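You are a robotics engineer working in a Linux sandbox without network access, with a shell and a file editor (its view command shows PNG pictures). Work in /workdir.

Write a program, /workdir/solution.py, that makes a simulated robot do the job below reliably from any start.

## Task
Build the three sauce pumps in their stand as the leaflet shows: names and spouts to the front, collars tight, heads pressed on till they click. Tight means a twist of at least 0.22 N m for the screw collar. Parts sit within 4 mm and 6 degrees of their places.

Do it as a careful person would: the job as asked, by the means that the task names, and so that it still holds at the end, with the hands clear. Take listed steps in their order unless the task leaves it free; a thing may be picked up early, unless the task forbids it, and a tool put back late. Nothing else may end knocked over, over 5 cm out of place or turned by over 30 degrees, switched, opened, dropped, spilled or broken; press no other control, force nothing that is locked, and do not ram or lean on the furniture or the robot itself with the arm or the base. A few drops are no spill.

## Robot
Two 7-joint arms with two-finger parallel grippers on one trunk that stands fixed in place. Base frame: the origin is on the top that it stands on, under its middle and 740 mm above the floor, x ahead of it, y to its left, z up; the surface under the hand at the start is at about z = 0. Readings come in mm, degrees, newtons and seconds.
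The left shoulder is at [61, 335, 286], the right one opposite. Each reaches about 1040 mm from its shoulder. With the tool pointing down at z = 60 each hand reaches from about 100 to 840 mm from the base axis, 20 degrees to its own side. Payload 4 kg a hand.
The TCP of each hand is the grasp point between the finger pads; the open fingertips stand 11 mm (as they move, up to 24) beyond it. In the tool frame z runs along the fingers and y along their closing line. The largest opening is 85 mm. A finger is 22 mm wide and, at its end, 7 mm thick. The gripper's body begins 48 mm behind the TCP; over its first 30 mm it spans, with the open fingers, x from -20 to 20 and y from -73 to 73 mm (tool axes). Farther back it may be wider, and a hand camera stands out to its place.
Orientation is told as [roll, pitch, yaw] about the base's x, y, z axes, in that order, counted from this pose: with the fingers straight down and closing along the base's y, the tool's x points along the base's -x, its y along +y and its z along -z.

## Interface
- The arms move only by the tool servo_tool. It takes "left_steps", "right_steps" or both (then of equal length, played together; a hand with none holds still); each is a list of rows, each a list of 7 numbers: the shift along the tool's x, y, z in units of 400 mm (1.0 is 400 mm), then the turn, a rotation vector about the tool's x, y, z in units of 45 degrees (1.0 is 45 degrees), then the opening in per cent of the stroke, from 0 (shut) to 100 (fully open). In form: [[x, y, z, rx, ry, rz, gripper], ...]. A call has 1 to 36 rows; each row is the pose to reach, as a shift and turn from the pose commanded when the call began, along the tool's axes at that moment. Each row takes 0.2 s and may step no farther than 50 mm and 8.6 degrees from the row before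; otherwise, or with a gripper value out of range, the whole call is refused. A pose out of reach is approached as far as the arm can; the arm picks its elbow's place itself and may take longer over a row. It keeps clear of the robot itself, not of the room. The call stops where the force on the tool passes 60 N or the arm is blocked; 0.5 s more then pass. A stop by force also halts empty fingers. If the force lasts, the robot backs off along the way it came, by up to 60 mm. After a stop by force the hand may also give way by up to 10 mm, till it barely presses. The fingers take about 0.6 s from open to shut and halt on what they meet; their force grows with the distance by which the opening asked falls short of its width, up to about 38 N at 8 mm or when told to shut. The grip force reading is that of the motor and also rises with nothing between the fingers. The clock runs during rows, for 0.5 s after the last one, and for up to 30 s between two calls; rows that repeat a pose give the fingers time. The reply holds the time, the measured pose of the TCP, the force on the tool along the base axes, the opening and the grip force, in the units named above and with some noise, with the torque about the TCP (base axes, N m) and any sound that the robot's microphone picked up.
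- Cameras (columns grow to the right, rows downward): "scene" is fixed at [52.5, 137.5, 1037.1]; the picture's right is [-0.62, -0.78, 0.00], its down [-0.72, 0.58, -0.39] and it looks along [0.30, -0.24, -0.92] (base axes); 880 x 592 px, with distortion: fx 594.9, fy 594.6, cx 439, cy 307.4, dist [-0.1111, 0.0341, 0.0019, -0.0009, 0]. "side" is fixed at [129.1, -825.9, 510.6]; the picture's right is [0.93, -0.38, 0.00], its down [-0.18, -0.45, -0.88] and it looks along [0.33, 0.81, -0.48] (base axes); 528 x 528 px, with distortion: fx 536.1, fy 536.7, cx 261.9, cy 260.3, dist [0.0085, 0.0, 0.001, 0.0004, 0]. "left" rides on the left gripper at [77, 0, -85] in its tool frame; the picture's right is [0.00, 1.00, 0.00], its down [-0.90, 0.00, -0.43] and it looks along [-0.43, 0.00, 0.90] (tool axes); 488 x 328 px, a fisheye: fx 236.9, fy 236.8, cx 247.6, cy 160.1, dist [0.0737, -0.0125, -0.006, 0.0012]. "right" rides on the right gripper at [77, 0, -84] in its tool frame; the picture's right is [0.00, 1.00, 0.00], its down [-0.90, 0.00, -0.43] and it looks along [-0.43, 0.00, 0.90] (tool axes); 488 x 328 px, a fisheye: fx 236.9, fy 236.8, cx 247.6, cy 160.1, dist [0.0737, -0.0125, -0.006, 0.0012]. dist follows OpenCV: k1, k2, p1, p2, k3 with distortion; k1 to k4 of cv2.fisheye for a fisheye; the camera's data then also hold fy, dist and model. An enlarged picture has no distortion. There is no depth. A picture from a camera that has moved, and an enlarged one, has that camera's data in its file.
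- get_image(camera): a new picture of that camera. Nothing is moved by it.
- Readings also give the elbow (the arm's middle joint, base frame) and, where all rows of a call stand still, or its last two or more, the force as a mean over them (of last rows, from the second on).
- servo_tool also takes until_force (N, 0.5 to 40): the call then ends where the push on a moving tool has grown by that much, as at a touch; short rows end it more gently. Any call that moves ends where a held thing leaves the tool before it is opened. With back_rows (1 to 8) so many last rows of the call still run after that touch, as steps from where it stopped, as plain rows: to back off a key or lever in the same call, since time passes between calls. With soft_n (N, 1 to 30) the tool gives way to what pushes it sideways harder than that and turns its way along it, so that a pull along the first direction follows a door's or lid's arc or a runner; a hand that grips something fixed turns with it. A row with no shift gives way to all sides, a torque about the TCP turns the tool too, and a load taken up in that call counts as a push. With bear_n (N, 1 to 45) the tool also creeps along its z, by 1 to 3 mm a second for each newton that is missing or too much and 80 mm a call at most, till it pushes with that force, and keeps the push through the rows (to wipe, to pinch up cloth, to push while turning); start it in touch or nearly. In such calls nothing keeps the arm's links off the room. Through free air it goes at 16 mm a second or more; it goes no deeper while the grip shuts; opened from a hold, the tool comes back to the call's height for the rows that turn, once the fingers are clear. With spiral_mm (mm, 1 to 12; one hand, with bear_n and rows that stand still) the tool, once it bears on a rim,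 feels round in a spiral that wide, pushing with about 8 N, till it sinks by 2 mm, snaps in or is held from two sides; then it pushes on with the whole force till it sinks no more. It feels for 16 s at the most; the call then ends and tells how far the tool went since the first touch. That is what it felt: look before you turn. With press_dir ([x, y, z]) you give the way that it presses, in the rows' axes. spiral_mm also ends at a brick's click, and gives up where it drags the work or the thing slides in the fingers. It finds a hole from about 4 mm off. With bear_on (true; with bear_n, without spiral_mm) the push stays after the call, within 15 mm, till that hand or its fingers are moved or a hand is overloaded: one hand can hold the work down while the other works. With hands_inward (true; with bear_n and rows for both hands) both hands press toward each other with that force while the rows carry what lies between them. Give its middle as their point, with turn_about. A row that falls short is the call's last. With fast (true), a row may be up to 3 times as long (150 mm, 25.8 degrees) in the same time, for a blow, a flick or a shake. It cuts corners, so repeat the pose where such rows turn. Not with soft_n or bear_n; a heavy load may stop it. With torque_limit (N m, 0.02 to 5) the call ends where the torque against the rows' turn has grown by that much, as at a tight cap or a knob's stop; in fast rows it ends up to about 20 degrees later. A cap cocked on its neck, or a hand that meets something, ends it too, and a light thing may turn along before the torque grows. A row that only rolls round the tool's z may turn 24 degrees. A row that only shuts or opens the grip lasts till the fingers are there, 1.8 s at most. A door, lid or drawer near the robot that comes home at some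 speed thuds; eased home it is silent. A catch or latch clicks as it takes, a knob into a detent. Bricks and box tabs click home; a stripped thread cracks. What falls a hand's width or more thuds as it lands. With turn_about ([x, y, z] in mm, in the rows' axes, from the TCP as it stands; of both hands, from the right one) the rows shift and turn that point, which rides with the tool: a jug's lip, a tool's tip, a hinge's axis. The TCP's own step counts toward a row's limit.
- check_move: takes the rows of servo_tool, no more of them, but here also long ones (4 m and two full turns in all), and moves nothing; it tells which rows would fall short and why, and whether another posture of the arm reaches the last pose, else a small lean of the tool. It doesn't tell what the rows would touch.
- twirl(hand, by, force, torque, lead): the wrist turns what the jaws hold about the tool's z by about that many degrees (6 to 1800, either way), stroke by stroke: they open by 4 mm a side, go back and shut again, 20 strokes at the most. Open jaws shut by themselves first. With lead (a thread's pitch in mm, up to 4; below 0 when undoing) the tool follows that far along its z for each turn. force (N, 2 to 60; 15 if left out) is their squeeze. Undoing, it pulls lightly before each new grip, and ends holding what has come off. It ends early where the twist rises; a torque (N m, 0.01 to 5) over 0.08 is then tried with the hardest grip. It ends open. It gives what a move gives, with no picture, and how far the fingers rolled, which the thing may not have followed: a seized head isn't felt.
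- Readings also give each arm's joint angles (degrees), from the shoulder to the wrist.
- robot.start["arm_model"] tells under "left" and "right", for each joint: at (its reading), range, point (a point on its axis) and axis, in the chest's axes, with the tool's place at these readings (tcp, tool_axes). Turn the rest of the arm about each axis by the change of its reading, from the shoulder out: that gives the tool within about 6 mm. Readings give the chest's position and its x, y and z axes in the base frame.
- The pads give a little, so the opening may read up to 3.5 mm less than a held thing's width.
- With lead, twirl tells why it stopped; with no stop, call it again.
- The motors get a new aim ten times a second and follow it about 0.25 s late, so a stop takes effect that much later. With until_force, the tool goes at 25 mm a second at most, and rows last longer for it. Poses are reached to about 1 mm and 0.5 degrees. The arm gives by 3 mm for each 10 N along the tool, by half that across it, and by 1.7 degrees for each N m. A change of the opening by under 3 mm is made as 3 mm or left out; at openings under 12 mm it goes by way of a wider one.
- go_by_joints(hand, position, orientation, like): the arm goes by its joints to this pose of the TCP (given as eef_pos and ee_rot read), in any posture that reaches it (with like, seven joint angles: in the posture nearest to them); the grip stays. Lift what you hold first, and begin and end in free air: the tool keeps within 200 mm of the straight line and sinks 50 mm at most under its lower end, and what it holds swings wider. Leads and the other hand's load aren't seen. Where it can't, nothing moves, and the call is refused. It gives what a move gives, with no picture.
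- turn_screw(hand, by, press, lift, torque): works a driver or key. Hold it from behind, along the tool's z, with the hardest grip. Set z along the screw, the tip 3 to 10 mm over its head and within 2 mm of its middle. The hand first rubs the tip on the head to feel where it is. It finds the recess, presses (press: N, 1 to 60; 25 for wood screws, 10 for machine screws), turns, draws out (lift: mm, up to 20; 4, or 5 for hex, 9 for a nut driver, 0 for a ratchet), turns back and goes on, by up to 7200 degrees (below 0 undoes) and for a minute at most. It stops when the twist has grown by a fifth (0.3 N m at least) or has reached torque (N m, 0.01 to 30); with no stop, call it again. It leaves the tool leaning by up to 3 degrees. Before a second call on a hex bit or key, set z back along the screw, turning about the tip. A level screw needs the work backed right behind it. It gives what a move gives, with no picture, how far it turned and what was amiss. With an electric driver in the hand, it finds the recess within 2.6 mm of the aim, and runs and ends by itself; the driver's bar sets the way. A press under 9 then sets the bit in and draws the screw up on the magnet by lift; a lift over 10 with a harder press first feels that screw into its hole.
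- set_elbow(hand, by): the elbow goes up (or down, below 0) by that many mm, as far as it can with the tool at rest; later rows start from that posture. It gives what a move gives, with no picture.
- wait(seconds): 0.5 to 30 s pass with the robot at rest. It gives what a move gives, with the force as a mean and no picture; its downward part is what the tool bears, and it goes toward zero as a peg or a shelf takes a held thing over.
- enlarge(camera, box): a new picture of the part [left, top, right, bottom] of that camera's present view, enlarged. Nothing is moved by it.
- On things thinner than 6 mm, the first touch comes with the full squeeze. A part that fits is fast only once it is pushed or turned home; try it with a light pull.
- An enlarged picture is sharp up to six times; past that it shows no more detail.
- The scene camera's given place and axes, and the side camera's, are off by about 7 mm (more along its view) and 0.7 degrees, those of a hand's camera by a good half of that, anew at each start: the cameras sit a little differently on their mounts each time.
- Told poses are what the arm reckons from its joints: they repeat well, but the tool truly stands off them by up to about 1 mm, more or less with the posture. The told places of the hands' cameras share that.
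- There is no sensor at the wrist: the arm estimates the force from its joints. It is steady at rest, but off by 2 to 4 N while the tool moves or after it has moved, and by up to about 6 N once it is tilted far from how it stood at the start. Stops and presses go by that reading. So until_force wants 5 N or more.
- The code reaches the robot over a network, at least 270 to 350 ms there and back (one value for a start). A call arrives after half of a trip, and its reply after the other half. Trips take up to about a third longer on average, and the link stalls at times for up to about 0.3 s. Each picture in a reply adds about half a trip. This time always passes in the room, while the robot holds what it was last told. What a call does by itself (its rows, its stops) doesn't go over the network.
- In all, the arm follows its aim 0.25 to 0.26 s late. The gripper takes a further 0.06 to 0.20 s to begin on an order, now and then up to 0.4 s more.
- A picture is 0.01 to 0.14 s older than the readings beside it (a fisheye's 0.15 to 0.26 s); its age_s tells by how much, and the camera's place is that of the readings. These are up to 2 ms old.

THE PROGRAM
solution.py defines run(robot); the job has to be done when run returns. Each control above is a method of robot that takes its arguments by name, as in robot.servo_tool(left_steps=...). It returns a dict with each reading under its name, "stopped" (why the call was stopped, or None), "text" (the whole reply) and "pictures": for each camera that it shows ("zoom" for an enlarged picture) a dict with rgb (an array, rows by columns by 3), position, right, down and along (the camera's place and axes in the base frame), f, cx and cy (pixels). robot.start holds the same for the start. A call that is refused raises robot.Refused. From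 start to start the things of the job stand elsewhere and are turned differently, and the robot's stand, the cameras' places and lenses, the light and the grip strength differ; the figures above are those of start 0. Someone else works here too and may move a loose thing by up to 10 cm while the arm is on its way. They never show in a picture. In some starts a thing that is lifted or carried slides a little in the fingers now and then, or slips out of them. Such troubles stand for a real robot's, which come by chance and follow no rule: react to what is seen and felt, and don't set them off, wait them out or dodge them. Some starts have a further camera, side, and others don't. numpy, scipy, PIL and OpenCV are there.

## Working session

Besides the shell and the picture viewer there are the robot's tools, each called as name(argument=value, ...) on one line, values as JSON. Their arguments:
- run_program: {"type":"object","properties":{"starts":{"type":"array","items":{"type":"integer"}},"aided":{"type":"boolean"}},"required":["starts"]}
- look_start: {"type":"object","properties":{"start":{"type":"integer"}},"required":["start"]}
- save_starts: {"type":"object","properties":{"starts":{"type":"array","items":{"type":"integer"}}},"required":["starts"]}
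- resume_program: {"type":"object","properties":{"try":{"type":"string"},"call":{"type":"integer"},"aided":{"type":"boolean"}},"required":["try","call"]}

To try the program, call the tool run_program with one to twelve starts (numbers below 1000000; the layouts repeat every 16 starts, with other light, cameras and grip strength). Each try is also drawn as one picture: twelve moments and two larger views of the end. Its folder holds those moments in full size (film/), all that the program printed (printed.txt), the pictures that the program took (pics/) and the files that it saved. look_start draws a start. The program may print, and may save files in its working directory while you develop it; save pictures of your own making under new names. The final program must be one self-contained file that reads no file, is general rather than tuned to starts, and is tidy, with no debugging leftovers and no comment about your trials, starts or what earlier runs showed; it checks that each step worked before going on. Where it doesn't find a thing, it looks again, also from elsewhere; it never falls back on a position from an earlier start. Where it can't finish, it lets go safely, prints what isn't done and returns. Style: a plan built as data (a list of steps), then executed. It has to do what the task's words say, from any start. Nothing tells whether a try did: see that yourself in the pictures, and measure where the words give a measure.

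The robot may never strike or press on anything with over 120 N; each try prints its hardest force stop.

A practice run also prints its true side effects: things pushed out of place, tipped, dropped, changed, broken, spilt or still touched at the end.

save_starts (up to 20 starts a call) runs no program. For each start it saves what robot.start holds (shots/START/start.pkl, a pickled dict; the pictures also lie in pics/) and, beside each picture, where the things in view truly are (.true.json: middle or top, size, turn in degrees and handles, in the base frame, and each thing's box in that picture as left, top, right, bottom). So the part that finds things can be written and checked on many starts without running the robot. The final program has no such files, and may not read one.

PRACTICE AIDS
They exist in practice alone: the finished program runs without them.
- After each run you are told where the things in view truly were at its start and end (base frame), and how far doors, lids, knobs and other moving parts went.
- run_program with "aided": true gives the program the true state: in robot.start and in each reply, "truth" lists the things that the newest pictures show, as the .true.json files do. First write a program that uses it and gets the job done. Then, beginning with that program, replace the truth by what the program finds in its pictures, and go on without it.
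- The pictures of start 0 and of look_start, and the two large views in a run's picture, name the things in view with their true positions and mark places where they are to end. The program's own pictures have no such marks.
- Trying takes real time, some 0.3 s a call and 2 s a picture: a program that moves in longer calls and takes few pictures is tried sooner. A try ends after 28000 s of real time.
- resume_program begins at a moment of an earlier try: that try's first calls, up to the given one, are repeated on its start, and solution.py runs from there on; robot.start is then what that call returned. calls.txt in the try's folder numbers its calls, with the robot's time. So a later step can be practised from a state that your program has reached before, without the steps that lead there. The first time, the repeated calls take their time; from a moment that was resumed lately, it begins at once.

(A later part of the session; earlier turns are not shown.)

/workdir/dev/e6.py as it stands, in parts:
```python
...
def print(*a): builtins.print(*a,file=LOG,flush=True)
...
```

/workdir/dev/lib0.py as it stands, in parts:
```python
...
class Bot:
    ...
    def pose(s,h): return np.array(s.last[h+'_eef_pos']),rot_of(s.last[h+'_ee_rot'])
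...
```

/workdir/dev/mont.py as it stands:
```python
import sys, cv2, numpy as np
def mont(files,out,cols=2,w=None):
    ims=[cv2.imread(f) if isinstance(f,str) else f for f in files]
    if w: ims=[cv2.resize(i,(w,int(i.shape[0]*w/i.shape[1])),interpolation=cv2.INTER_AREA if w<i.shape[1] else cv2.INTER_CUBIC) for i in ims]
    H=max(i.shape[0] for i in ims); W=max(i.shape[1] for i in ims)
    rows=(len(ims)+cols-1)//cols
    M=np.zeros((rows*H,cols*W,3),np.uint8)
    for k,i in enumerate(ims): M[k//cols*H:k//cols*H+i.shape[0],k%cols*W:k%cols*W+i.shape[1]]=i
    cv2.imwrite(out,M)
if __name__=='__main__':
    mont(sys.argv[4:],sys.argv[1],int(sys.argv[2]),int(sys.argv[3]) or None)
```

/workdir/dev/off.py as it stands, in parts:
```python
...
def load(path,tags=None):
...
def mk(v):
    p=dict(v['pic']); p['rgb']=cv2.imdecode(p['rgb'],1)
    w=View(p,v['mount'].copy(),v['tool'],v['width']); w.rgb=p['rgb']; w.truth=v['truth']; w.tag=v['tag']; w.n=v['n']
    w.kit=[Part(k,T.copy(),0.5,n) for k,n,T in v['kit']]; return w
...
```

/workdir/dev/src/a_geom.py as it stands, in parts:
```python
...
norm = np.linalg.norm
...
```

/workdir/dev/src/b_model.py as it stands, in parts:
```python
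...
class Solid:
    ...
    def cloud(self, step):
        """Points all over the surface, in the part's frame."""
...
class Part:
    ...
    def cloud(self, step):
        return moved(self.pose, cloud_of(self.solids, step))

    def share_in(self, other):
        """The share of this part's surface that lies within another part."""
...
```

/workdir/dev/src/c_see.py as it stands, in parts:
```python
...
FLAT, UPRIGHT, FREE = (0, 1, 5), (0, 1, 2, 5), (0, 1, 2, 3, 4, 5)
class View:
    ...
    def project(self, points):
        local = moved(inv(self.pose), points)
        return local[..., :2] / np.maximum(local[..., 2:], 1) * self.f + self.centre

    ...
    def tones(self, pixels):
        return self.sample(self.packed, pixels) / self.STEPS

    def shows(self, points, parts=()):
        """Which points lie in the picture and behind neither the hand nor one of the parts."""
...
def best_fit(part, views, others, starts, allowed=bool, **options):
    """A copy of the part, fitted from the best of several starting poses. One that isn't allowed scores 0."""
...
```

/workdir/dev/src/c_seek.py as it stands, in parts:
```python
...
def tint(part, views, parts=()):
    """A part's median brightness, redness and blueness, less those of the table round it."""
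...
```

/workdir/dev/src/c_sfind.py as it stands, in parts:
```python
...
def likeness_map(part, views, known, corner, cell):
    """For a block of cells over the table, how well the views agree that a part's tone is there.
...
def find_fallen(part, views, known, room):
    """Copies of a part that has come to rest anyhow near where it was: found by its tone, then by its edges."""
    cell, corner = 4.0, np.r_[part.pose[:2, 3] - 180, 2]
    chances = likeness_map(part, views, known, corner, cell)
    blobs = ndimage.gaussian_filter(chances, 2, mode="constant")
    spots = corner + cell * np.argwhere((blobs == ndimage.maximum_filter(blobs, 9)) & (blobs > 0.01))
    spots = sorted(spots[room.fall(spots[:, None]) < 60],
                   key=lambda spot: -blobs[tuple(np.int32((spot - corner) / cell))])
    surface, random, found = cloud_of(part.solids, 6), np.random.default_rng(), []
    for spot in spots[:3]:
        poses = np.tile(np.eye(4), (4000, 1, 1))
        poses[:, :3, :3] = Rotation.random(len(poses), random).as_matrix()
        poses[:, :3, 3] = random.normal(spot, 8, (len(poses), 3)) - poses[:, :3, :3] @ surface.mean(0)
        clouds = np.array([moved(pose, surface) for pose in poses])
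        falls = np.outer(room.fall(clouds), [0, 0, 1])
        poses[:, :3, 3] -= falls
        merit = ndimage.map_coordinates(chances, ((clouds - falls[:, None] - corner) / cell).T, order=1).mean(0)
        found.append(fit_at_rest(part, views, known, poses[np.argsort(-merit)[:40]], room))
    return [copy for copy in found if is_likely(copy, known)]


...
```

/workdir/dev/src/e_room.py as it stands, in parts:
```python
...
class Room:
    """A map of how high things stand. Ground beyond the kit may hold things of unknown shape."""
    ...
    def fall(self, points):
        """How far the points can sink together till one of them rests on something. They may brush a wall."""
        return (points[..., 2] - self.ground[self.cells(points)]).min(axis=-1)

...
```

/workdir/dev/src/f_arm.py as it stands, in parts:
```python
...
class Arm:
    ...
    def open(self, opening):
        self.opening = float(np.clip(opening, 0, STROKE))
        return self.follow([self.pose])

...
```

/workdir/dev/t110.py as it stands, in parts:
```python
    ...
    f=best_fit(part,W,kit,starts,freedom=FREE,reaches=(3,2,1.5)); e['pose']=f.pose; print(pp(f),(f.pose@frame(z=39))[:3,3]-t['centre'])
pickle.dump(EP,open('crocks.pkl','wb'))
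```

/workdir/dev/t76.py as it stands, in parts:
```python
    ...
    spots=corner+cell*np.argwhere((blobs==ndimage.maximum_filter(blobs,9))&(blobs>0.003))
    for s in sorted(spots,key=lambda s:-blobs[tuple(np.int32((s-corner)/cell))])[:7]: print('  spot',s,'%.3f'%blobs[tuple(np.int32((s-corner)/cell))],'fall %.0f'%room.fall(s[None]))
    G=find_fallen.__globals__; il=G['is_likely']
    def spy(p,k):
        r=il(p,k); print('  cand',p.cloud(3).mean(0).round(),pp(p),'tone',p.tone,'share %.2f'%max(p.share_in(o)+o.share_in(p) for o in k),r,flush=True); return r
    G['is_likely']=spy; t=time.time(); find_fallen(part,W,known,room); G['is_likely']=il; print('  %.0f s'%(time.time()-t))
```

```bash
cd /workdir/dev; cat > t111.py <<'EOF'
from off import *
EP=pickle.load(open('crocks.pkl','rb'))
def setup(e):
    W=[mk(v) for v in e['ov']]; kit=W[0].kit; part=[p for p in kit if p.name==e['name']][0]
    P=[mk(v) for v in e['picks']]; pk=P[-1].kit; q=[p for p in pk if p.name==e['name']][0]; part.tone=tint(q,P,pk)
    known=[p for p in kit if p is not part]; room=Room(known,np.vstack([p.cloud(100) for p in kit])); part.score=0
    return W,kit,part,known,room
if __name__=='__main__':
  ims=[]
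  for e in EP:
    W,kit,part,known,room=setup(e); T=replace(part,pose=e['pose'])
    cell, corner = 4.0, np.r_[part.pose[:2, 3] - 180, 2]
    ch=likeness_map(part,W,known,corner,cell)
    blobs = ndimage.gaussian_filter(ch, 2, mode="constant")
    spots = corner + cell * np.argwhere((blobs == ndimage.maximum_filter(blobs, 9)) & (blobs > 0.01))
    spots = sorted(spots[room.fall(spots[:, None]) < 60],key=lambda spot: -blobs[tuple(np.int32((spot - corner) / cell))])
    c=np.array(e['truth']['centre'])
    f=best_fit(part,W,known,[e['pose']],freedom=FREE,reaches=(2,1.5,1.5))
    ab=np.mean([np.median(v.tones(v.project(T.cloud(6)[v.shows(T.cloud(6),[T])]))[:,0],axis=0) for v in W if v.shows(T.cloud(6),[T]).sum()>30],axis=0)
    print(e['run'],e['name'],e['truth']['tilt'],'tone',part.tone,'now',tint(T,W,known),'abs',ab,'fit %.2f'%f.score,'fall %.0f'%room.fall(T.cloud(3)),'share %.2f'%max(T.share_in(o)+o.share_in(T) for o in known),[(int(norm(s-c)),round(float(blobs[tuple(np.int32((s - corner) / cell))]),2)) for s in spots[:4]],flush=True)
    im=cv2.cvtColor(np.uint8(np.clip(cv2.resize(np.sqrt(ch.max(2)),(273,273),interpolation=0)*300,0,255)),cv2.COLOR_GRAY2BGR); cv2.circle(im,tuple(np.int32((c-corner)[1::-1]/4*3)),4,(0,0,255),1); ims.append(im)
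  mont(ims,'o.png',5)
EOF
timeout 550 python t111.py
```

```text
145 steak 0 tone [-0.39  0.09  0.  ] now [0. 0. 0.] abs [ 4.41  0.32 -0.1 ] fit 0.59 fall -0 share 0.00 [(132, 0.37), (101, 0.36), (145, 0.34), (138, 0.32)]
145 steak 0 tone [0. 0. 0.] now [0. 0. 0.] abs [ 4.53  0.25 -0.06] fit 0.60 fall -0 share 0.02 [(138, 0.61), (148, 0.56), (202, 0.55), (135, 0.54)]
145 chili 0 tone [-0.42  0.59  0.11] now [0. 0. 0.] abs [ 4.67  0.58 -0.01] fit 0.66 fall -0 share 0.01 [(32, 0.01), (28, 0.01)]
148 steak 59 tone [-0.44  0.12 -0.1 ] now [-0.22  0.06  0.09] abs [ 4.36  0.38 -0.14] fit 0.64 fall -20 share 0.18 [(88, 0.37), (62, 0.34), (60, 0.27), (69, 0.22)]
106 steak 0 tone [-0.47  0.15 -0.05] now [-0.36  0.07 -0.02] abs [ 4.57  0.47 -0.3 ] fit 0.55 fall -0 share 0.00 [(30, 0.3), (131, 0.22), (86, 0.17), (34, 0.16)]
106 steak 54 tone [-0.53  0.12 -0.02] now [-0.4   0.08  0.07] abs [ 4.48  0.46 -0.18] fit 0.52 fall -6 share 0.00 [(44, 0.38), (108, 0.25), (98, 0.16), (188, 0.15)]
111 steak 0 tone [-0.41  0.13 -0.04] now [-0.13 -0.01  0.2 ] abs [ 4.61  0.35 -0.08] fit 0.66 fall -0 share 0.00 [(121, 0.34), (99, 0.33), (100, 0.29), (73, 0.25)]
111 steak 0 tone [-0.26  0.02  0.13] now [-0.06 -0.15  0.34] abs [4.69 0.21 0.05] fit 0.68 fall 0 share 0.00 [(113, 0.48), (85, 0.35), (162, 0.32), (107, 0.27)]
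111 steak 0 tone [-0.32  0.03  0.19] now [-0.38  0.06  0.01] abs [ 4.59  0.43 -0.29] fit 0.67 fall -1 share 0.00 [(89, 0.3), (46, 0.29), (39, 0.27), (45, 0.27)]
111 chili 90 tone [-0.36  0.76  0.05] now [-0.27  0.48  0.02] abs [ 4.69  0.87 -0.25] fit 0.71 fall -1 share 0.00 [(28, 0.04), (41, 0.03), (38, 0.01), (57, 0.01)]
111 chili 0 tone [-0.35  0.71  0.1 ] now [-0.24  0.38  0.08] abs [ 4.69  0.77 -0.21] fit 0.63 fall -16 share 0.10 [(35, 0.03), (32, 0.03), (28, 0.03), (30, 0.03)]
111 mustard 0 tone [-0.05  0.05 -0.91] now [-0.17  0.05 -0.4 ] abs [ 4.74  0.42 -0.65] fit 0.64 fall -0 share 0.05 [(27, 0.06), (29, 0.05), (48, 0.04), (76, 0.02)]
111 mustard 0 tone [-0.15  0.04 -0.48] now [-0.09  0.05 -0.42] abs [ 4.78  0.41 -0.66] fit 0.63 fall -1 share 0.10 [(31, 0.07), (31, 0.07), (30, 0.07), (35, 0.06)]
111 mustard 47 tone [-0.01  0.08 -0.74] now [-0.07  0.08 -0.78] abs [ 4.75  0.39 -0.84] fit 0.57 fall -20 share 0.16 [(28, 0.1), (28, 0.08), (40, 0.03)]
```

View /workdir/dev/o.png

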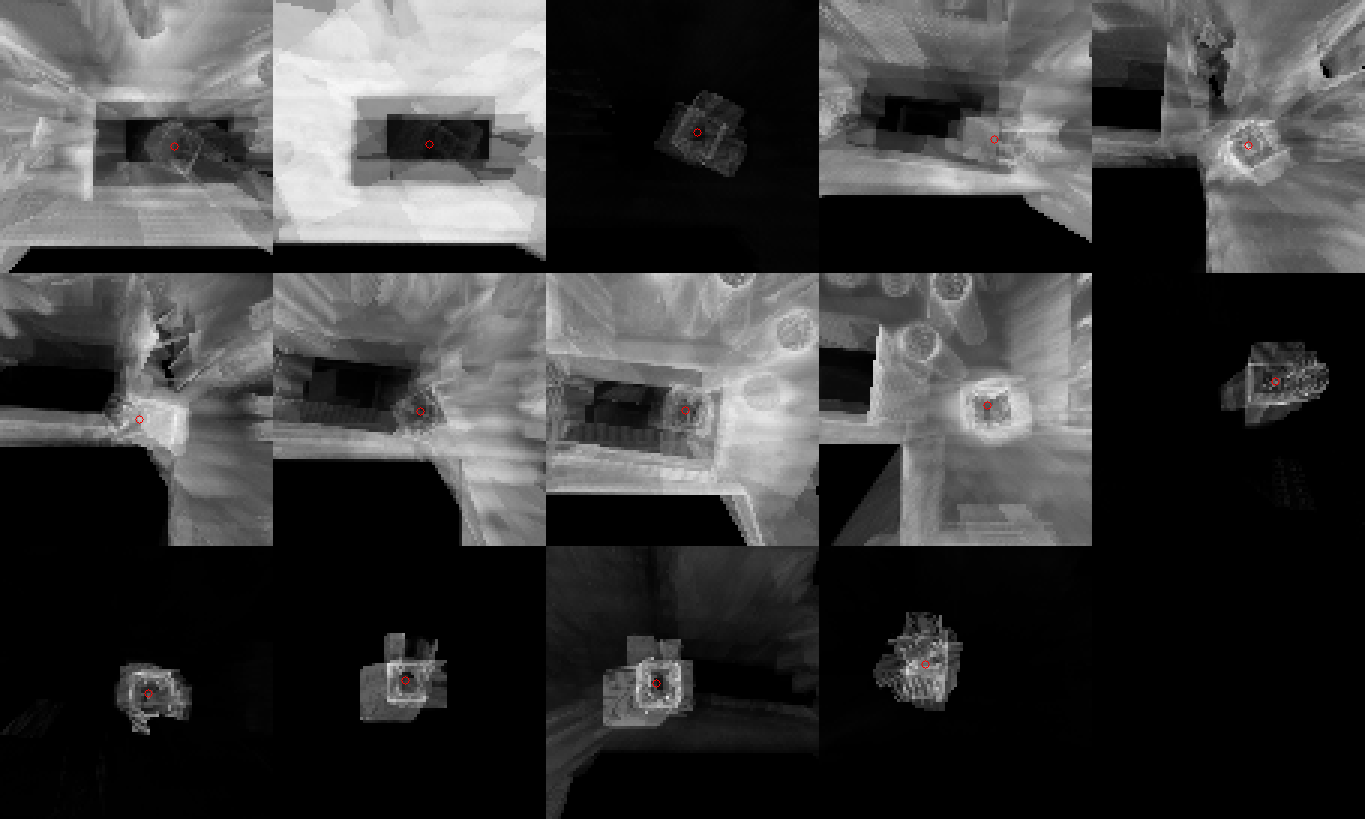

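```bash
cd /workdir/dev; cat > t112.py <<'EOF'
from t111 import *
ims=[]
for e in EP:
    W,kit,part,known,room=setup(e); T=replace(part,pose=e['pose'])
    g=np.r_[part.pose[:2,3]-180,0]+4*np.insert(np.indices((91,91)).reshape(2,-1).T,2,0,axis=1)
    im=np.full((240,480,3),255,np.uint8); refs=[]; S={0:[],1:[],2:[]}
    for v in W:
        tb=g[v.shows(g,[T,*known])]
        if len(tb)<100: continue
        tt=v.tones(v.project(tb))[:,0]; ref=np.median(tt,axis=0); refs.append(ref); S[0].append(tt-ref)
        for k,p in ((1,kit[0]),(2,T)):
            c=p.cloud(3); c=c[v.shows(c,[T,*known])]
            if len(c): S[k].append(v.tones(v.project(c))[:,0]-ref)
    for k,col in ((0,(0,170,0)),(1,(255,120,0)),(2,(0,0,255))):
        s=np.vstack(S[k]); s=s[np.random.permutation(len(s))[:1500]]
        for a,b,c in s:
            im[int(np.clip(120-a*100,0,239)),int(np.clip(100+b*100,0,239))]=col
            im[int(np.clip(120-c*100,0,239)),240+int(np.clip(100+b*100,0,239))]=col
    cv2.putText(im,'%s %s %d'%(e['run'],e['name'],e['truth']['tilt']),(3,14),0,0.45,(0,0,0),1); im[:,0]=im[0]=0; ims.append(im)
    print(e['run'],e['name'],np.array(refs).round(2).tolist())
mont(ims,'o.png',4)
EOF
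timeout 550 python t112.py
```

```text
145 steak [[4.989999771118164, 0.4099999964237213, -0.44999998807907104], [4.989999771118164, 0.4099999964237213, -0.4399999976158142], [4.989999771118164, 0.4099999964237213, -0.44999998807907104], [5.03000020980835, 0.4099999964237213, -0.46000000834465027], [5.079999923706055, 0.41999998688697815, -0.47999998927116394], [4.989999771118164, 0.4099999964237213, -0.4699999988079071]]
145 steak [[5.070000171661377, 0.4000000059604645, -0.44999998807907104], [4.960000038146973, 0.4099999964237213, -0.4399999976158142], [4.920000076293945, 0.4099999964237213, -0.44999998807907104], [5.03000020980835, 0.4099999964237213, -0.46000000834465027], [4.960000038146973, 0.41999998688697815, -0.4699999988079071], [4.960000038146973, 0.4099999964237213, -0.4699999988079071]]
145 chili [[4.909999847412109, 0.4300000071525574, -0.47999998927116394], [5.019999980926514, 0.4099999964237213, -0.44999998807907104], [5.019999980926514, 0.41999998688697815, -0.44999998807907104], [5.050000190734863, 0.41999998688697815, -0.47999998927116394], [5.050000190734863, 0.4099999964237213, -0.46000000834465027], [4.940000057220459, 0.41999998688697815, -0.4699999988079071]]
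148 steak [[5.059999942779541, 0.3499999940395355, -0.3100000023841858], [4.989999771118164, 0.36000001430511475, -0.3100000023841858], [4.840000152587891, 0.36000001430511475, -0.28999999165534973], [4.849999904632568, 0.3700000047683716, -0.3100000023841858], [4.960000038146973, 0.3700000047683716, -0.3499999940395355], [5.0, 0.36000001430511475, -0.3199999928474426]]
106 steak [[4.940000057220459, 0.41999998688697815, -0.3199999928474426], [4.820000171661377, 0.4099999964237213, -0.2800000011920929], [5.010000228881836, 0.4099999964237213, -0.3100000023841858], [4.980000019073486, 0.4099999964237213, -0.30000001192092896], [5.039999961853027, 0.41999998688697815, -0.30000001192092896], [4.989999771118164, 0.41999998688697815, -0.33000001311302185]]
106 steak [[4.860000133514404, 0.41999998688697815, -0.3100000023841858], [4.880000114440918, 0.41999998688697815, -0.28999999165534973], [5.03000020980835, 0.4099999964237213, -0.2800000011920929], [5.059999942779541, 0.41999998688697815, -0.3199999928474426], [5.010000228881836, 0.4099999964237213, -0.30000001192092896], [5.070000171661377, 0.4300000071525574, -0.3499999940395355]]
111 steak [[4.920000076293945, 0.3700000047683716, -0.3199999928474426], [5.039999961853027, 0.3700000047683716, -0.33000001311302185], [4.940000057220459, 0.36000001430511475, -0.28999999165534973], [4.880000114440918, 0.3700000047683716, -0.30000001192092896], [5.070000171661377, 0.3700000047683716, -0.3400000035762787], [4.929999828338623, 0.3799999952316284, -0.33000001311302185]]
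111 steak [[5.170000076293945, 0.3499999940395355, -0.28999999165534973], [5.010000228881836, 0.3700000047683716, -0.33000001311302185], [5.03000020980835, 0.3799999952316284, -0.3100000023841858], [4.940000057220459, 0.3799999952316284, -0.33000001311302185], [5.130000114440918, 0.3799999952316284, -0.3499999940395355], [5.010000228881836, 0.3799999952316284, -0.3400000035762787]]
111 steak [[4.929999828338623, 0.38999998569488525, -0.3700000047683716], [5.059999942779541, 0.3799999952316284, -0.3499999940395355], [5.010000228881836, 0.3799999952316284, -0.3400000035762787], [5.03000020980835, 0.3700000047683716, -0.33000001311302185], [5.090000152587891, 0.3700000047683716, -0.3199999928474426], [4.96999979019165, 0.3799999952316284, -0.33000001311302185]]
111 chili [[5.079999923706055, 0.3799999952316284, -0.2800000011920929], [5.119999885559082, 0.3799999952316284, -0.28999999165534973], [5.119999885559082, 0.4000000059604645, -0.33000001311302185], [5.050000190734863, 0.3799999952316284, -0.30000001192092896], [5.050000190734863, 0.3799999952316284, -0.3199999928474426], [5.079999923706055, 0.38999998569488525, -0.3199999928474426]]
111 chili [[5.150000095367432, 0.36000001430511475, -0.30000001192092896], [5.03000020980835, 0.3700000047683716, -0.33000001311302185], [5.039999961853027, 0.36000001430511475, -0.3100000023841858], [5.170000076293945, 0.3700000047683716, -0.33000001311302185], [5.099999904632568, 0.3700000047683716, -0.3400000035762787], [5.059999942779541, 0.36000001430511475, -0.33000001311302185]]
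111 mustard [[4.96999979019165, 0.38999998569488525, -0.28999999165534973], [5.039999961853027, 0.3799999952316284, -0.28999999165534973], [5.059999942779541, 0.3799999952316284, -0.30000001192092896], [5.0, 0.3799999952316284, -0.28999999165534973], [5.03000020980835, 0.38999998569488525, -0.30000001192092896], [4.889999866485596, 0.4000000059604645, -0.3199999928474426]]
111 mustard [[4.869999885559082, 0.3799999952316284, -0.2800000011920929], [5.070000171661377, 0.3799999952316284, -0.2800000011920929], [5.090000152587891, 0.3799999952316284, -0.33000001311302185], [5.070000171661377, 0.3799999952316284, -0.28999999165534973], [5.079999923706055, 0.38999998569488525, -0.30000001192092896], [4.889999866485596, 0.38999998569488525, -0.3100000023841858]]
111 mustard [[4.880000114440918, 0.3700000047683716, -0.2800000011920929], [5.079999923706055, 0.3700000047683716, -0.28999999165534973], [5.099999904632568, 0.3799999952316284, -0.3400000035762787], [4.989999771118164, 0.3799999952316284, -0.28999999165534973], [5.03000020980835, 0.38999998569488525, -0.3100000023841858], [4.909999847412109, 0.3799999952316284, -0.3100000023841858]]
```

View /workdir/dev/o.png

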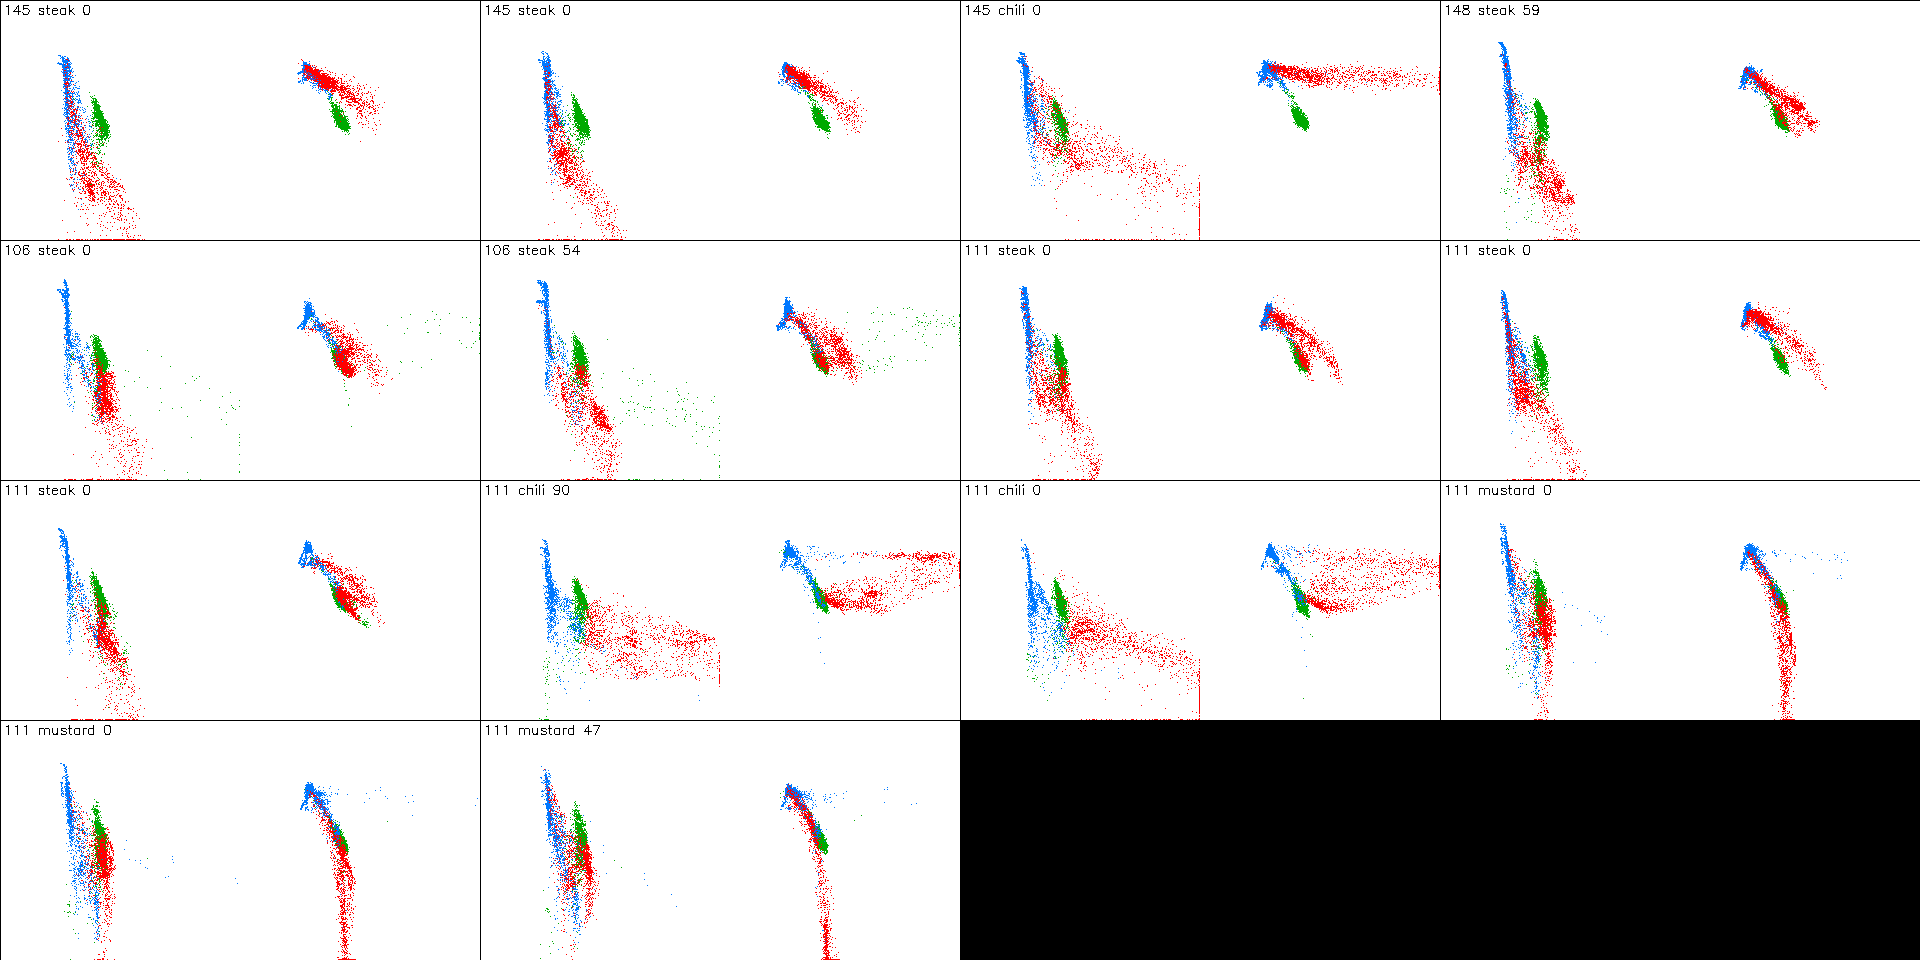

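```bash
cd /workdir/dev; L=../runs/041_start111/log.txt; n=$(grep -n 'inhand True steak' $L | head -1 | cut -d: -f1); sed -n "$((n-12)),$((n+62))p" $L | cut -c1-230; grep -v '^   #\|^         \|strokes\|find_name' $L | sed -n '/mustard crock: TEST DROP 2 of/,$p' | head -20 | cut -c1-200; n=$(grep -n 'setback it slipped' $L | head -1 | cut -d: -f1); sed -n "$((n-8)),$((n))p" $L | cut -c1-230
```

```text
   #184 picture 83 f 850
  refit pick 2 True steak [436.7 130.2  26. ] yaw 168.7 lean 0.0 sc 0.70 | true-est [ 0.3 -1.2  0. ] dyaw 0 tilt 0 z [26.0, 104.0]
   #185 l pick/align servo 4 {'until_force': 8} t 534 [436.7 130.5 105.1] [ -0.4   0.2 168.8] F [-0.3 -0.6 -2.3] w 74.0 q [ 32  31   6 107  -4  42 -13] 
   #186 l pick/align servo 1 {'until_force': 8} t 535 [436.6 130.2 101.7] [  0.3   0.1 168.7] F [ 0.1 -0.7 -1.5] w 74.0 q [ 31  31   5 108  -4  42 -12] 
   #187 l pick/lower servo 8 {'until_force': 7} t 537 [435.9 130.5  80.4] [  0.   -0.3 168.8] F [-0.7 -1.2 -0.8] w 74.0 q [ 31  33   5 108  -4  39 -12] 
  -> 0.4849737787081949
   #188 l pick servo 1  t 539 [436.2 130.5  80.6] [ -0.1  -0.2 168.7] F [-0.2 -1.5 -1.1] w 55.9 q [ 31  33   5 108  -4  39 -12] 
   #189 l set_in/peek servo 3  t 541 [411.9 127.2 100. ] [  0.1   0.2 172.6] F [-0.4 -0.5 -2.4] w 56.4 q [ 34  29   6 112  -5  39 -18] 
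   #190 picture 84 f 114
  refit set_in 1 True stand [435.8  36.3   0. ] yaw 173.0 lean 0.0 sc 0.68 | true-est [-0.8 -1.3  0. ] dyaw -0 tilt 0 z [0.0, 26.0]
   #191 l set_in servo 5  t 543 [472.2 120.8 104.2] [  0.    0.1 173.2] F [ 0.3 -1.  -2.6] w 55.9 q [ 31  34   6 100  -5  46 -15] 
   #192 picture 85 f 548
  inhand True steak [472.8 120.8  47. ] yaw 173.3 lean 0.1 sc 0.70 | true-est [-25.8   3.2 -18. ] dyaw -0 tilt 6 z [26.0, 109.0]
   #193 l set_in/align servo 2 {'until_force': 8} t 548 [472.8 120.8 102.9] [  0.    0.1 173.2] F [-0.2 -0.6 -3. ] w 55.9 q [ 31  34   6 100  -5  46 -15] stopped in row 2 (left hand): the force on the tool changed by as much as wa
   #194 l set_in/lower servo 14 {'until_force': 7} t 550 [472.5 121.2 100.5] [  0.   -0.1 173.1] F [ 0.5 -0.5 -2.7] w 55.9 q [ 31  35   6 100  -5  45 -15] stopped in row 4 (left hand): the force on the tool changed by as much as w
  -> 35.28731681192522
   #195 picture 86 f 569
  inhand False steak [472.9 121.2  43.3] yaw 173.2 lean 0.1 sc 0.70 | true-est [-27.    2.8 -16.3] dyaw -0 tilt 1 z [26.0, 105.0]
   #196 l set_in servo 2 {'bear_n': 10, 'spiral_mm': 4, 'press_dir': [0.0017453283658984313, -0.0, 0.9999984769132877]} t 571 [473.3 121.5  98.2] [  0.   -0.5 177. ] F [-0.5 -2.9  5.1] w 55.9 q [ 31  35   7 100  -6  46 -18] 
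         ['the left tool went since the first touch: [0.5, 0.7, -2.0]']
!! steak crock: it stops 33 mm over its seat
   #197 l set_in servo 1  t 572 [472.8 122.5  98.9] [  0.2  -0.3 177. ] F [ 0.9 -2.6 -1.2] w 55.9 q [ 31  35   7 100  -6  45 -18] 
   #198 l set_in/peek servo 5  t 574 [412.3 127.9 103.6] [ -0.4   0.  173. ] F [ 0.6 -0.9 -0.9] w 55.9 q [ 34  29   6 111  -4  40 -19] 
   #199 picture 87 f 114
  refit set_in 1 True stand [436.   36.2   0. ] yaw 173.1 lean 0.0 sc 0.70 | true-est [-1.  -1.2  0. ] dyaw -0 tilt 0 z [0.0, 26.0]
   #200 l set_in servo 5  t 576 [472.9 120.1 106.7] [  0.    0.2 173. ] F [ 0.4 -0.8 -1. ] w 55.9 q [ 31  34   6 100  -4  46 -16] 
   #201 picture 88 f 569
  inhand True steak [473.6 120.   35.6] yaw 170.7 lean 0.2 sc 0.70 | true-est [-27.5   3.9  -0.6] dyaw 2 tilt 2 z [34.0, 114.0]
   #202 l set_in/align servo 1 {'until_force': 8} t 581 [472.1 120.2 109.2] [  0.2   0.  175.3] F [ 1.1  0.2 -1. ] w 55.9 q [ 31  34   6 100  -5  46 -17] 
   #203 l set_in/align servo 1 {'until_force': 8} t 582 [471.6 121.2 104.7] [  0.2   0.  175.2] F [ 1.6 -0.3 -1.4] w 55.9 q [ 31  34   6 100  -5  46 -17] 
   #204 l set_in/align servo 1 {'until_force': 8} t 583 [472.9 120.  103.1] [ -0.3  -0.1 175.8] F [ 0.7 -0.5 -1.9] w 55.9 q [ 31  35   7 100  -5  46 -18] 
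   #205 l set_in/align servo 1 {'until_force': 8} t 584 [472.4 120.2 101. ] [ -0.3  -0.1 175.2] F [ 1.2 -0.8 -1.4] w 55.9 q [ 31  35   6 100  -5  46 -18] 
   #206 l set_in/lower servo 9 {'until_force': 7} t 586 [472.6 120.1  98. ] [ -0.1  -0.1 175.2] F [ 0.8 -1.2 -0.3] w 55.9 q [ 31  35   6 100  -5  45 -18] stopped in row 4 (left hand): the force on the tool changed by as much as wa
  -> 18.944213542818005
   #207 picture 89 f 649
  inhand False steak [473.  120.2  26.9] yaw 172.9 lean 0.1 sc 0.70 | true-est [-28.    2.8  -0.9] dyaw 2 tilt 3 z [24.0, 106.0]
   #208 l set_in servo 2 {'bear_n': 10, 'spiral_mm': 4, 'press_dir': [0.0017453283658984313, 0.001745325707611866, 0.9999969538288952]} t 605 [474.6 120.6  95.9] [  0.3   0.  177.8] F [ 1.8 -3.6  4.3] w 55.9 q [ 31  35   6 100  -6
         ['the left tool went since the first touch: [1.7, 0.1, -2.2]']
!! steak crock: it stops 17 mm over its seat
   #209 l set_in servo 1  t 606 [473.  122.6 111.3] [  0.1  -0.1 177.9] F [ 0.2 -0.3 -2.3] w 55.9 q [ 31  34   7 100  -5  47 -20] 
   #210 l set_in/peek servo 5  t 608 [413.1 125.4 118.1] [  0.   -0.3 175.4] F [-0.7 -1.5 -1.2] w 55.9 q [ 34  28   6 110  -4  43 -21] 
   #211 picture 90 f 114
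  refit set_in 1 True stand [435.8  36.2   0. ] yaw 173.1 lean 0.0 sc 0.68 | true-est [-0.8 -1.2  0. ] dyaw -0 tilt 0 z [0.0, 26.0]
   #212 l set_in servo 5  t 611 [472.1 119.5 120.9] [  0.1   0.5 175.4] F [-0.1 -0.6 -3. ] w 55.9 q [ 31  32   6 100  -4  48 -18] 
   #213 picture 91 f 649
  inhand True steak [473.1 118.7  50.5] yaw 170.7 lean 0.5 sc 0.70 | true-est [-29.8   3.2   1.5] dyaw 5 tilt 9 z [48.0, 134.0]
   #214 l set_in/align servo 3 {'until_force': 8} t 615 [471.2 121.3 107.4] [ -0.1  -0.1 177.6] F [ 0.  -0.5 -1.9] w 55.9 q [ 31  34   6 100  -5  46 -20] 
   #215 l set_in/align servo 1 {'until_force': 8} t 616 [472.  121.  104.9] [ -0.1   0.  178. ] F [ 0.1 -0.8 -2.3] w 55.9 q [ 31  34   7 100  -5  46 -20] 
   #216 l set_in/lower servo 10 {'until_force': 7} t 618 [472.8 120.5  95.7] [ -0.1   0.  178. ] F [ 0.1 -1.1 -0.2] w 55.9 q [ 31  35   6 100  -5  45 -20] stopped in row 6 (left hand): the force on the tool changed by as much as w
  -> 17.269786475257675
   #217 picture 92 f 635
  inhand False steak [473.3 120.   25.3] yaw 173.3 lean 0.1 sc 0.70 | true-est [-29.3   2.1   1.7] dyaw 5 tilt 10 z [22.0, 109.0]
   #218 l set_in servo 2 {'bear_n': 10, 'spiral_mm': 4, 'press_dir': [1.224644933904086e-16, 0.0017453283658983088, 0.9999984769132877]} t 638 [475.6 123.4  93.7] [   0.7   -1.3 -178.3] F [-1.1 -8.8  6.5] w 55.9 q [ 30  36   6  99
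         ['the left tool went since the first touch: [2.5, 2.8, -2.0]']
!! steak crock: it stops 15 mm over its seat
   #219 l set_in servo 1  t 639 [475.3 129.  112.1] [  -0.3   -0.9 -178.3] F [ 0.  -0.4 -1.5] w 55.9 q [ 30  34   7  99  -6  48 -22] 
  setback it does not go in
!! steak crock: it does not go in
   #220 l put_down servo 13  t 643 [500.8 280.4  99.5] [ 0.   0.4 95. ] F [ 0.4 -1.9 -2.4] w 55.9 q [ -5  34 -16 104  13  44  67] 
   #221 picture 93 f 635
  inhand False steak [500.3 279.4  29.1] yaw 90.3 lean 0.4 sc 0.70 | true-est [-2.3 31.4  5.9] dyaw 5 tilt 18 z [28.0, 120.0]
   #222 l put_down/align servo 3 {'until_force': 8} t 647 [501.  280.3  86.5] [-0.4 -0.1 94.6] F [-0.9 -1.5 -1.9] w 55.9 q [ -4  36 -15 105  14  41  66] 
   #223 l put_down/align servo 1 {'until_force': 8} t 648 [499.9 279.9  81.5] [ 0.2 -0.2 94.6] F [-0.6 -1.8 -1.4] w 55.9 q [ -4  36 -15 104  14  42  66] 
   #224 l put_down/align servo 1 {'until_force': 8} t 649 [500.7 281.1  80.9] [ 0.2 -0.2 94.6] F [-0.7 -2.2 -1.3] w 55.9 q [ -4  36 -15 104  14  42  66] 
   #225 l put_down/align servo 1 {'until_force': 8} t 650 [500.7 280.5  78. ] [ 0.   0.4 94.6] F [-0.9 -1.7 -1.3] w 55.9 q [ -5  36 -16 105  14  40  67] 
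   #226 l put_down/lower servo 4 {'until_force': 7} t 652 [501.2 280.5  70.6] [ 0.1 -0.2 95.1] F [-0.9 -1.   4.3] w 55.9 q [ -4  37 -15 105  14  40  66] 
  -> 0.16978647525766632
   #227 l put_down servo 1  t 654 [501.2 280.5  70.5] [ 0.2 -0.2 95.1] F [-0.4 -0.9  1. ] w 65.5 q [ -4  37 -15 105  14  40  66] 
   #228 l put_down servo 2  t 655 [499.1 280.7 113.7] [-0.5  0.1 95.1] F [ 0.  -1.2 -0.8] w 65.5 q [ -5  32 -17 104  12  45  67] 
  way right cost 30 lean 12 turn 0
   #229 l peek/park servo 15  t 660 [374.3 611.3 320.5] [  0.1  -0.4 131.9] F [ 0.5 -0.3 -1.7] w 65.5 q [-44  16  -3  85   1  79  89] 
   #230 r pick/peek servo 36  t 669 [499.6 266.1 130.6] [  0.2 -12.   89.9] F [ 0.2 -1.1  1.1] w 74.4 q [  55   64   18   33  -25   76 -134] 
   #231 r pick/peek servo 1  t 671 [499.  266.  113.8] [  0.2 -12.   89.9] F [ 0.9 -0.7  0.7] w 74.0 q [  55   65   18   35  -25   73 -133] 
   #232 picture 94 f 826
  refit pick 1 False steak [500. 280.   0.] yaw 90.0 lean 0.0 sc 0.70 | true-est [-3. 45.  0.] dyaw 5 tilt 0 z [0.0, 78.0]
!! mustard crock: TEST DROP 2 of 5 at [-26.  92.  56.]
  refit seek 2 False mustard [480.7 -83.3  70. ] yaw 95.6 lean 99.7 sc 0.00 | true-est [10.7 -5.7  1.6] dyaw 84 tilt 0 z [26.0, 104.0]
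  rolled mustard [483.2 -85.6  63.2] yaw -89.1 lean 99.6 sc 0.36 | true-est [ 8.3 -6.6  8.3] dyaw -91 tilt 0 z [26.0, 104.0]
  refit seek 2 False mustard [419.  -86.7  57.8] yaw 83.2 lean 86.7 sc 0.00 | true-est [-4.9 -6.1  4.9] dyaw 97 tilt 0 z [26.0, 104.0]
  rolled mustard [418.9 -81.7  69.4] yaw 81.5 lean 104.5 sc 0.33 | true-est [-3.5 -5.9  5.4] dyaw 99 tilt 0 z [26.0, 104.0]
  refit seek 2 True mustard [453.  -89.8  26. ] yaw -0.7 lean 0.0 sc 0.66 | true-est [ 0.  -1.2  0. ] dyaw -179 tilt 0 z [26.0, 104.0]
  rolled mustard [452.2 -89.8  25.9] yaw -0.3 lean 0.7 sc 0.65 | true-est [ 0.3 -1.3  0.1] dyaw -180 tilt 0 z [26.0, 104.0]
  seek mustard [453.  -89.8  26. ] yaw -0.7 lean 0.0 sc 0.66 | true-est [ 0.  -1.2  0. ] dyaw -179 tilt 0 z [26.0, 104.0]
  named True mustard [452.9 -89.1  26. ] yaw 179.9 lean 0.0 sc 0.75 | true-est [ 0.1 -1.9  0. ] dyaw 0 tilt 0 z [26.0, 104.0]
  way left cost 15 lean 0 turn -90
  refit pick 1 True mustard [453.1 -89.8  26. ] yaw 179.9 lean 0.0 sc 0.69 | true-est [-0.1 -1.2  0. ] dyaw 0 tilt 0 z [26.0, 104.0]
  refit pick 2 True mustard [453.  -89.4  26. ] yaw 179.7 lean 0.0 sc 0.70 | true-est [-0.  -1.6  0. ] dyaw 0 tilt 0 z [26.0, 104.0]
  -> 0.4849737787081949
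  setback it slipped from the fingers
!! mustard crock: it slipped from the fingers
  refit seek 2 False mustard [435.6 -52.4 100.3] yaw 174.6 lean 163.8 sc 0.00 | true-est [-12.1   2.1  -9.8] dyaw -2 tilt 47 z [6.0, 100.0]
  rolled mustard [408.4 -52.7  79.9] yaw 2.4 lean 116.2 sc 0.36 | true-est [-8.9  5.2 -9.7] dyaw 171 tilt 47 z [6.0, 100.0]
  refit seek 2 False mustard [451.9 -74.2 111.8] yaw 84.8 lean 158.7 sc 0.00 | true-est [-22.9   8.  -22.5] dyaw 88 tilt 47 z [6.0, 100.0]
  rolled mustard [451.7 -64.  102.1] yaw 83.8 lean 168.5 sc 0.34 | true-est [-23.2   5.5 -10.9] dyaw 89 tilt 47 z [6.0, 100.0]
  setback it is nowhere to be seen
   #581 l pick servo 3  t 1681 [452.3 -89.7 124.7] [-0.1 -0.1 89.6] F [ 0.2 -0.1 -1.2] w 74.0 q [ 38  46 -17  73  14  63  34] 
   #582 picture 210 f 865
  refit pick 2 True mustard [453.  -89.4  26. ] yaw 179.7 lean 0.0 sc 0.70 | true-est [-0.  -1.6  0. ] dyaw 0 tilt 0 z [26.0, 104.0]
   #583 l pick/align servo 4 {'until_force': 8} t 1684 [453.6 -89.3 105.5] [-0.1  0.  89.6] F [ 0.2 -0.9 -0.2] w 74.0 q [ 38  48 -17  74  14  60  34] 
   #584 l pick/align servo 1 {'until_force': 8} t 1685 [452.9 -89.8 101.6] [-0.1  0.  90.1] F [0.1 0.1 0.2] w 74.0 q [ 38  48 -17  74  14  60  33] 
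   #585 l pick/lower servo 8 {'until_force': 7} t 1688 [453.4 -88.5  80.4] [ 0.4  0.3 89.7] F [ 0.2 -0.6  0.9] w 74.0 q [ 38  50 -17  75  15  57  34] 
  -> 0.4849737787081949
   #586 l pick servo 1  t 1690 [453.1 -88.7  80.7] [ 0.4  0.3 89.6] F [ 0.5 -0.8  0.6] w 55.9 q [ 38  50 -17  75  15  57  34] 
  setback it slipped from the fingers
```

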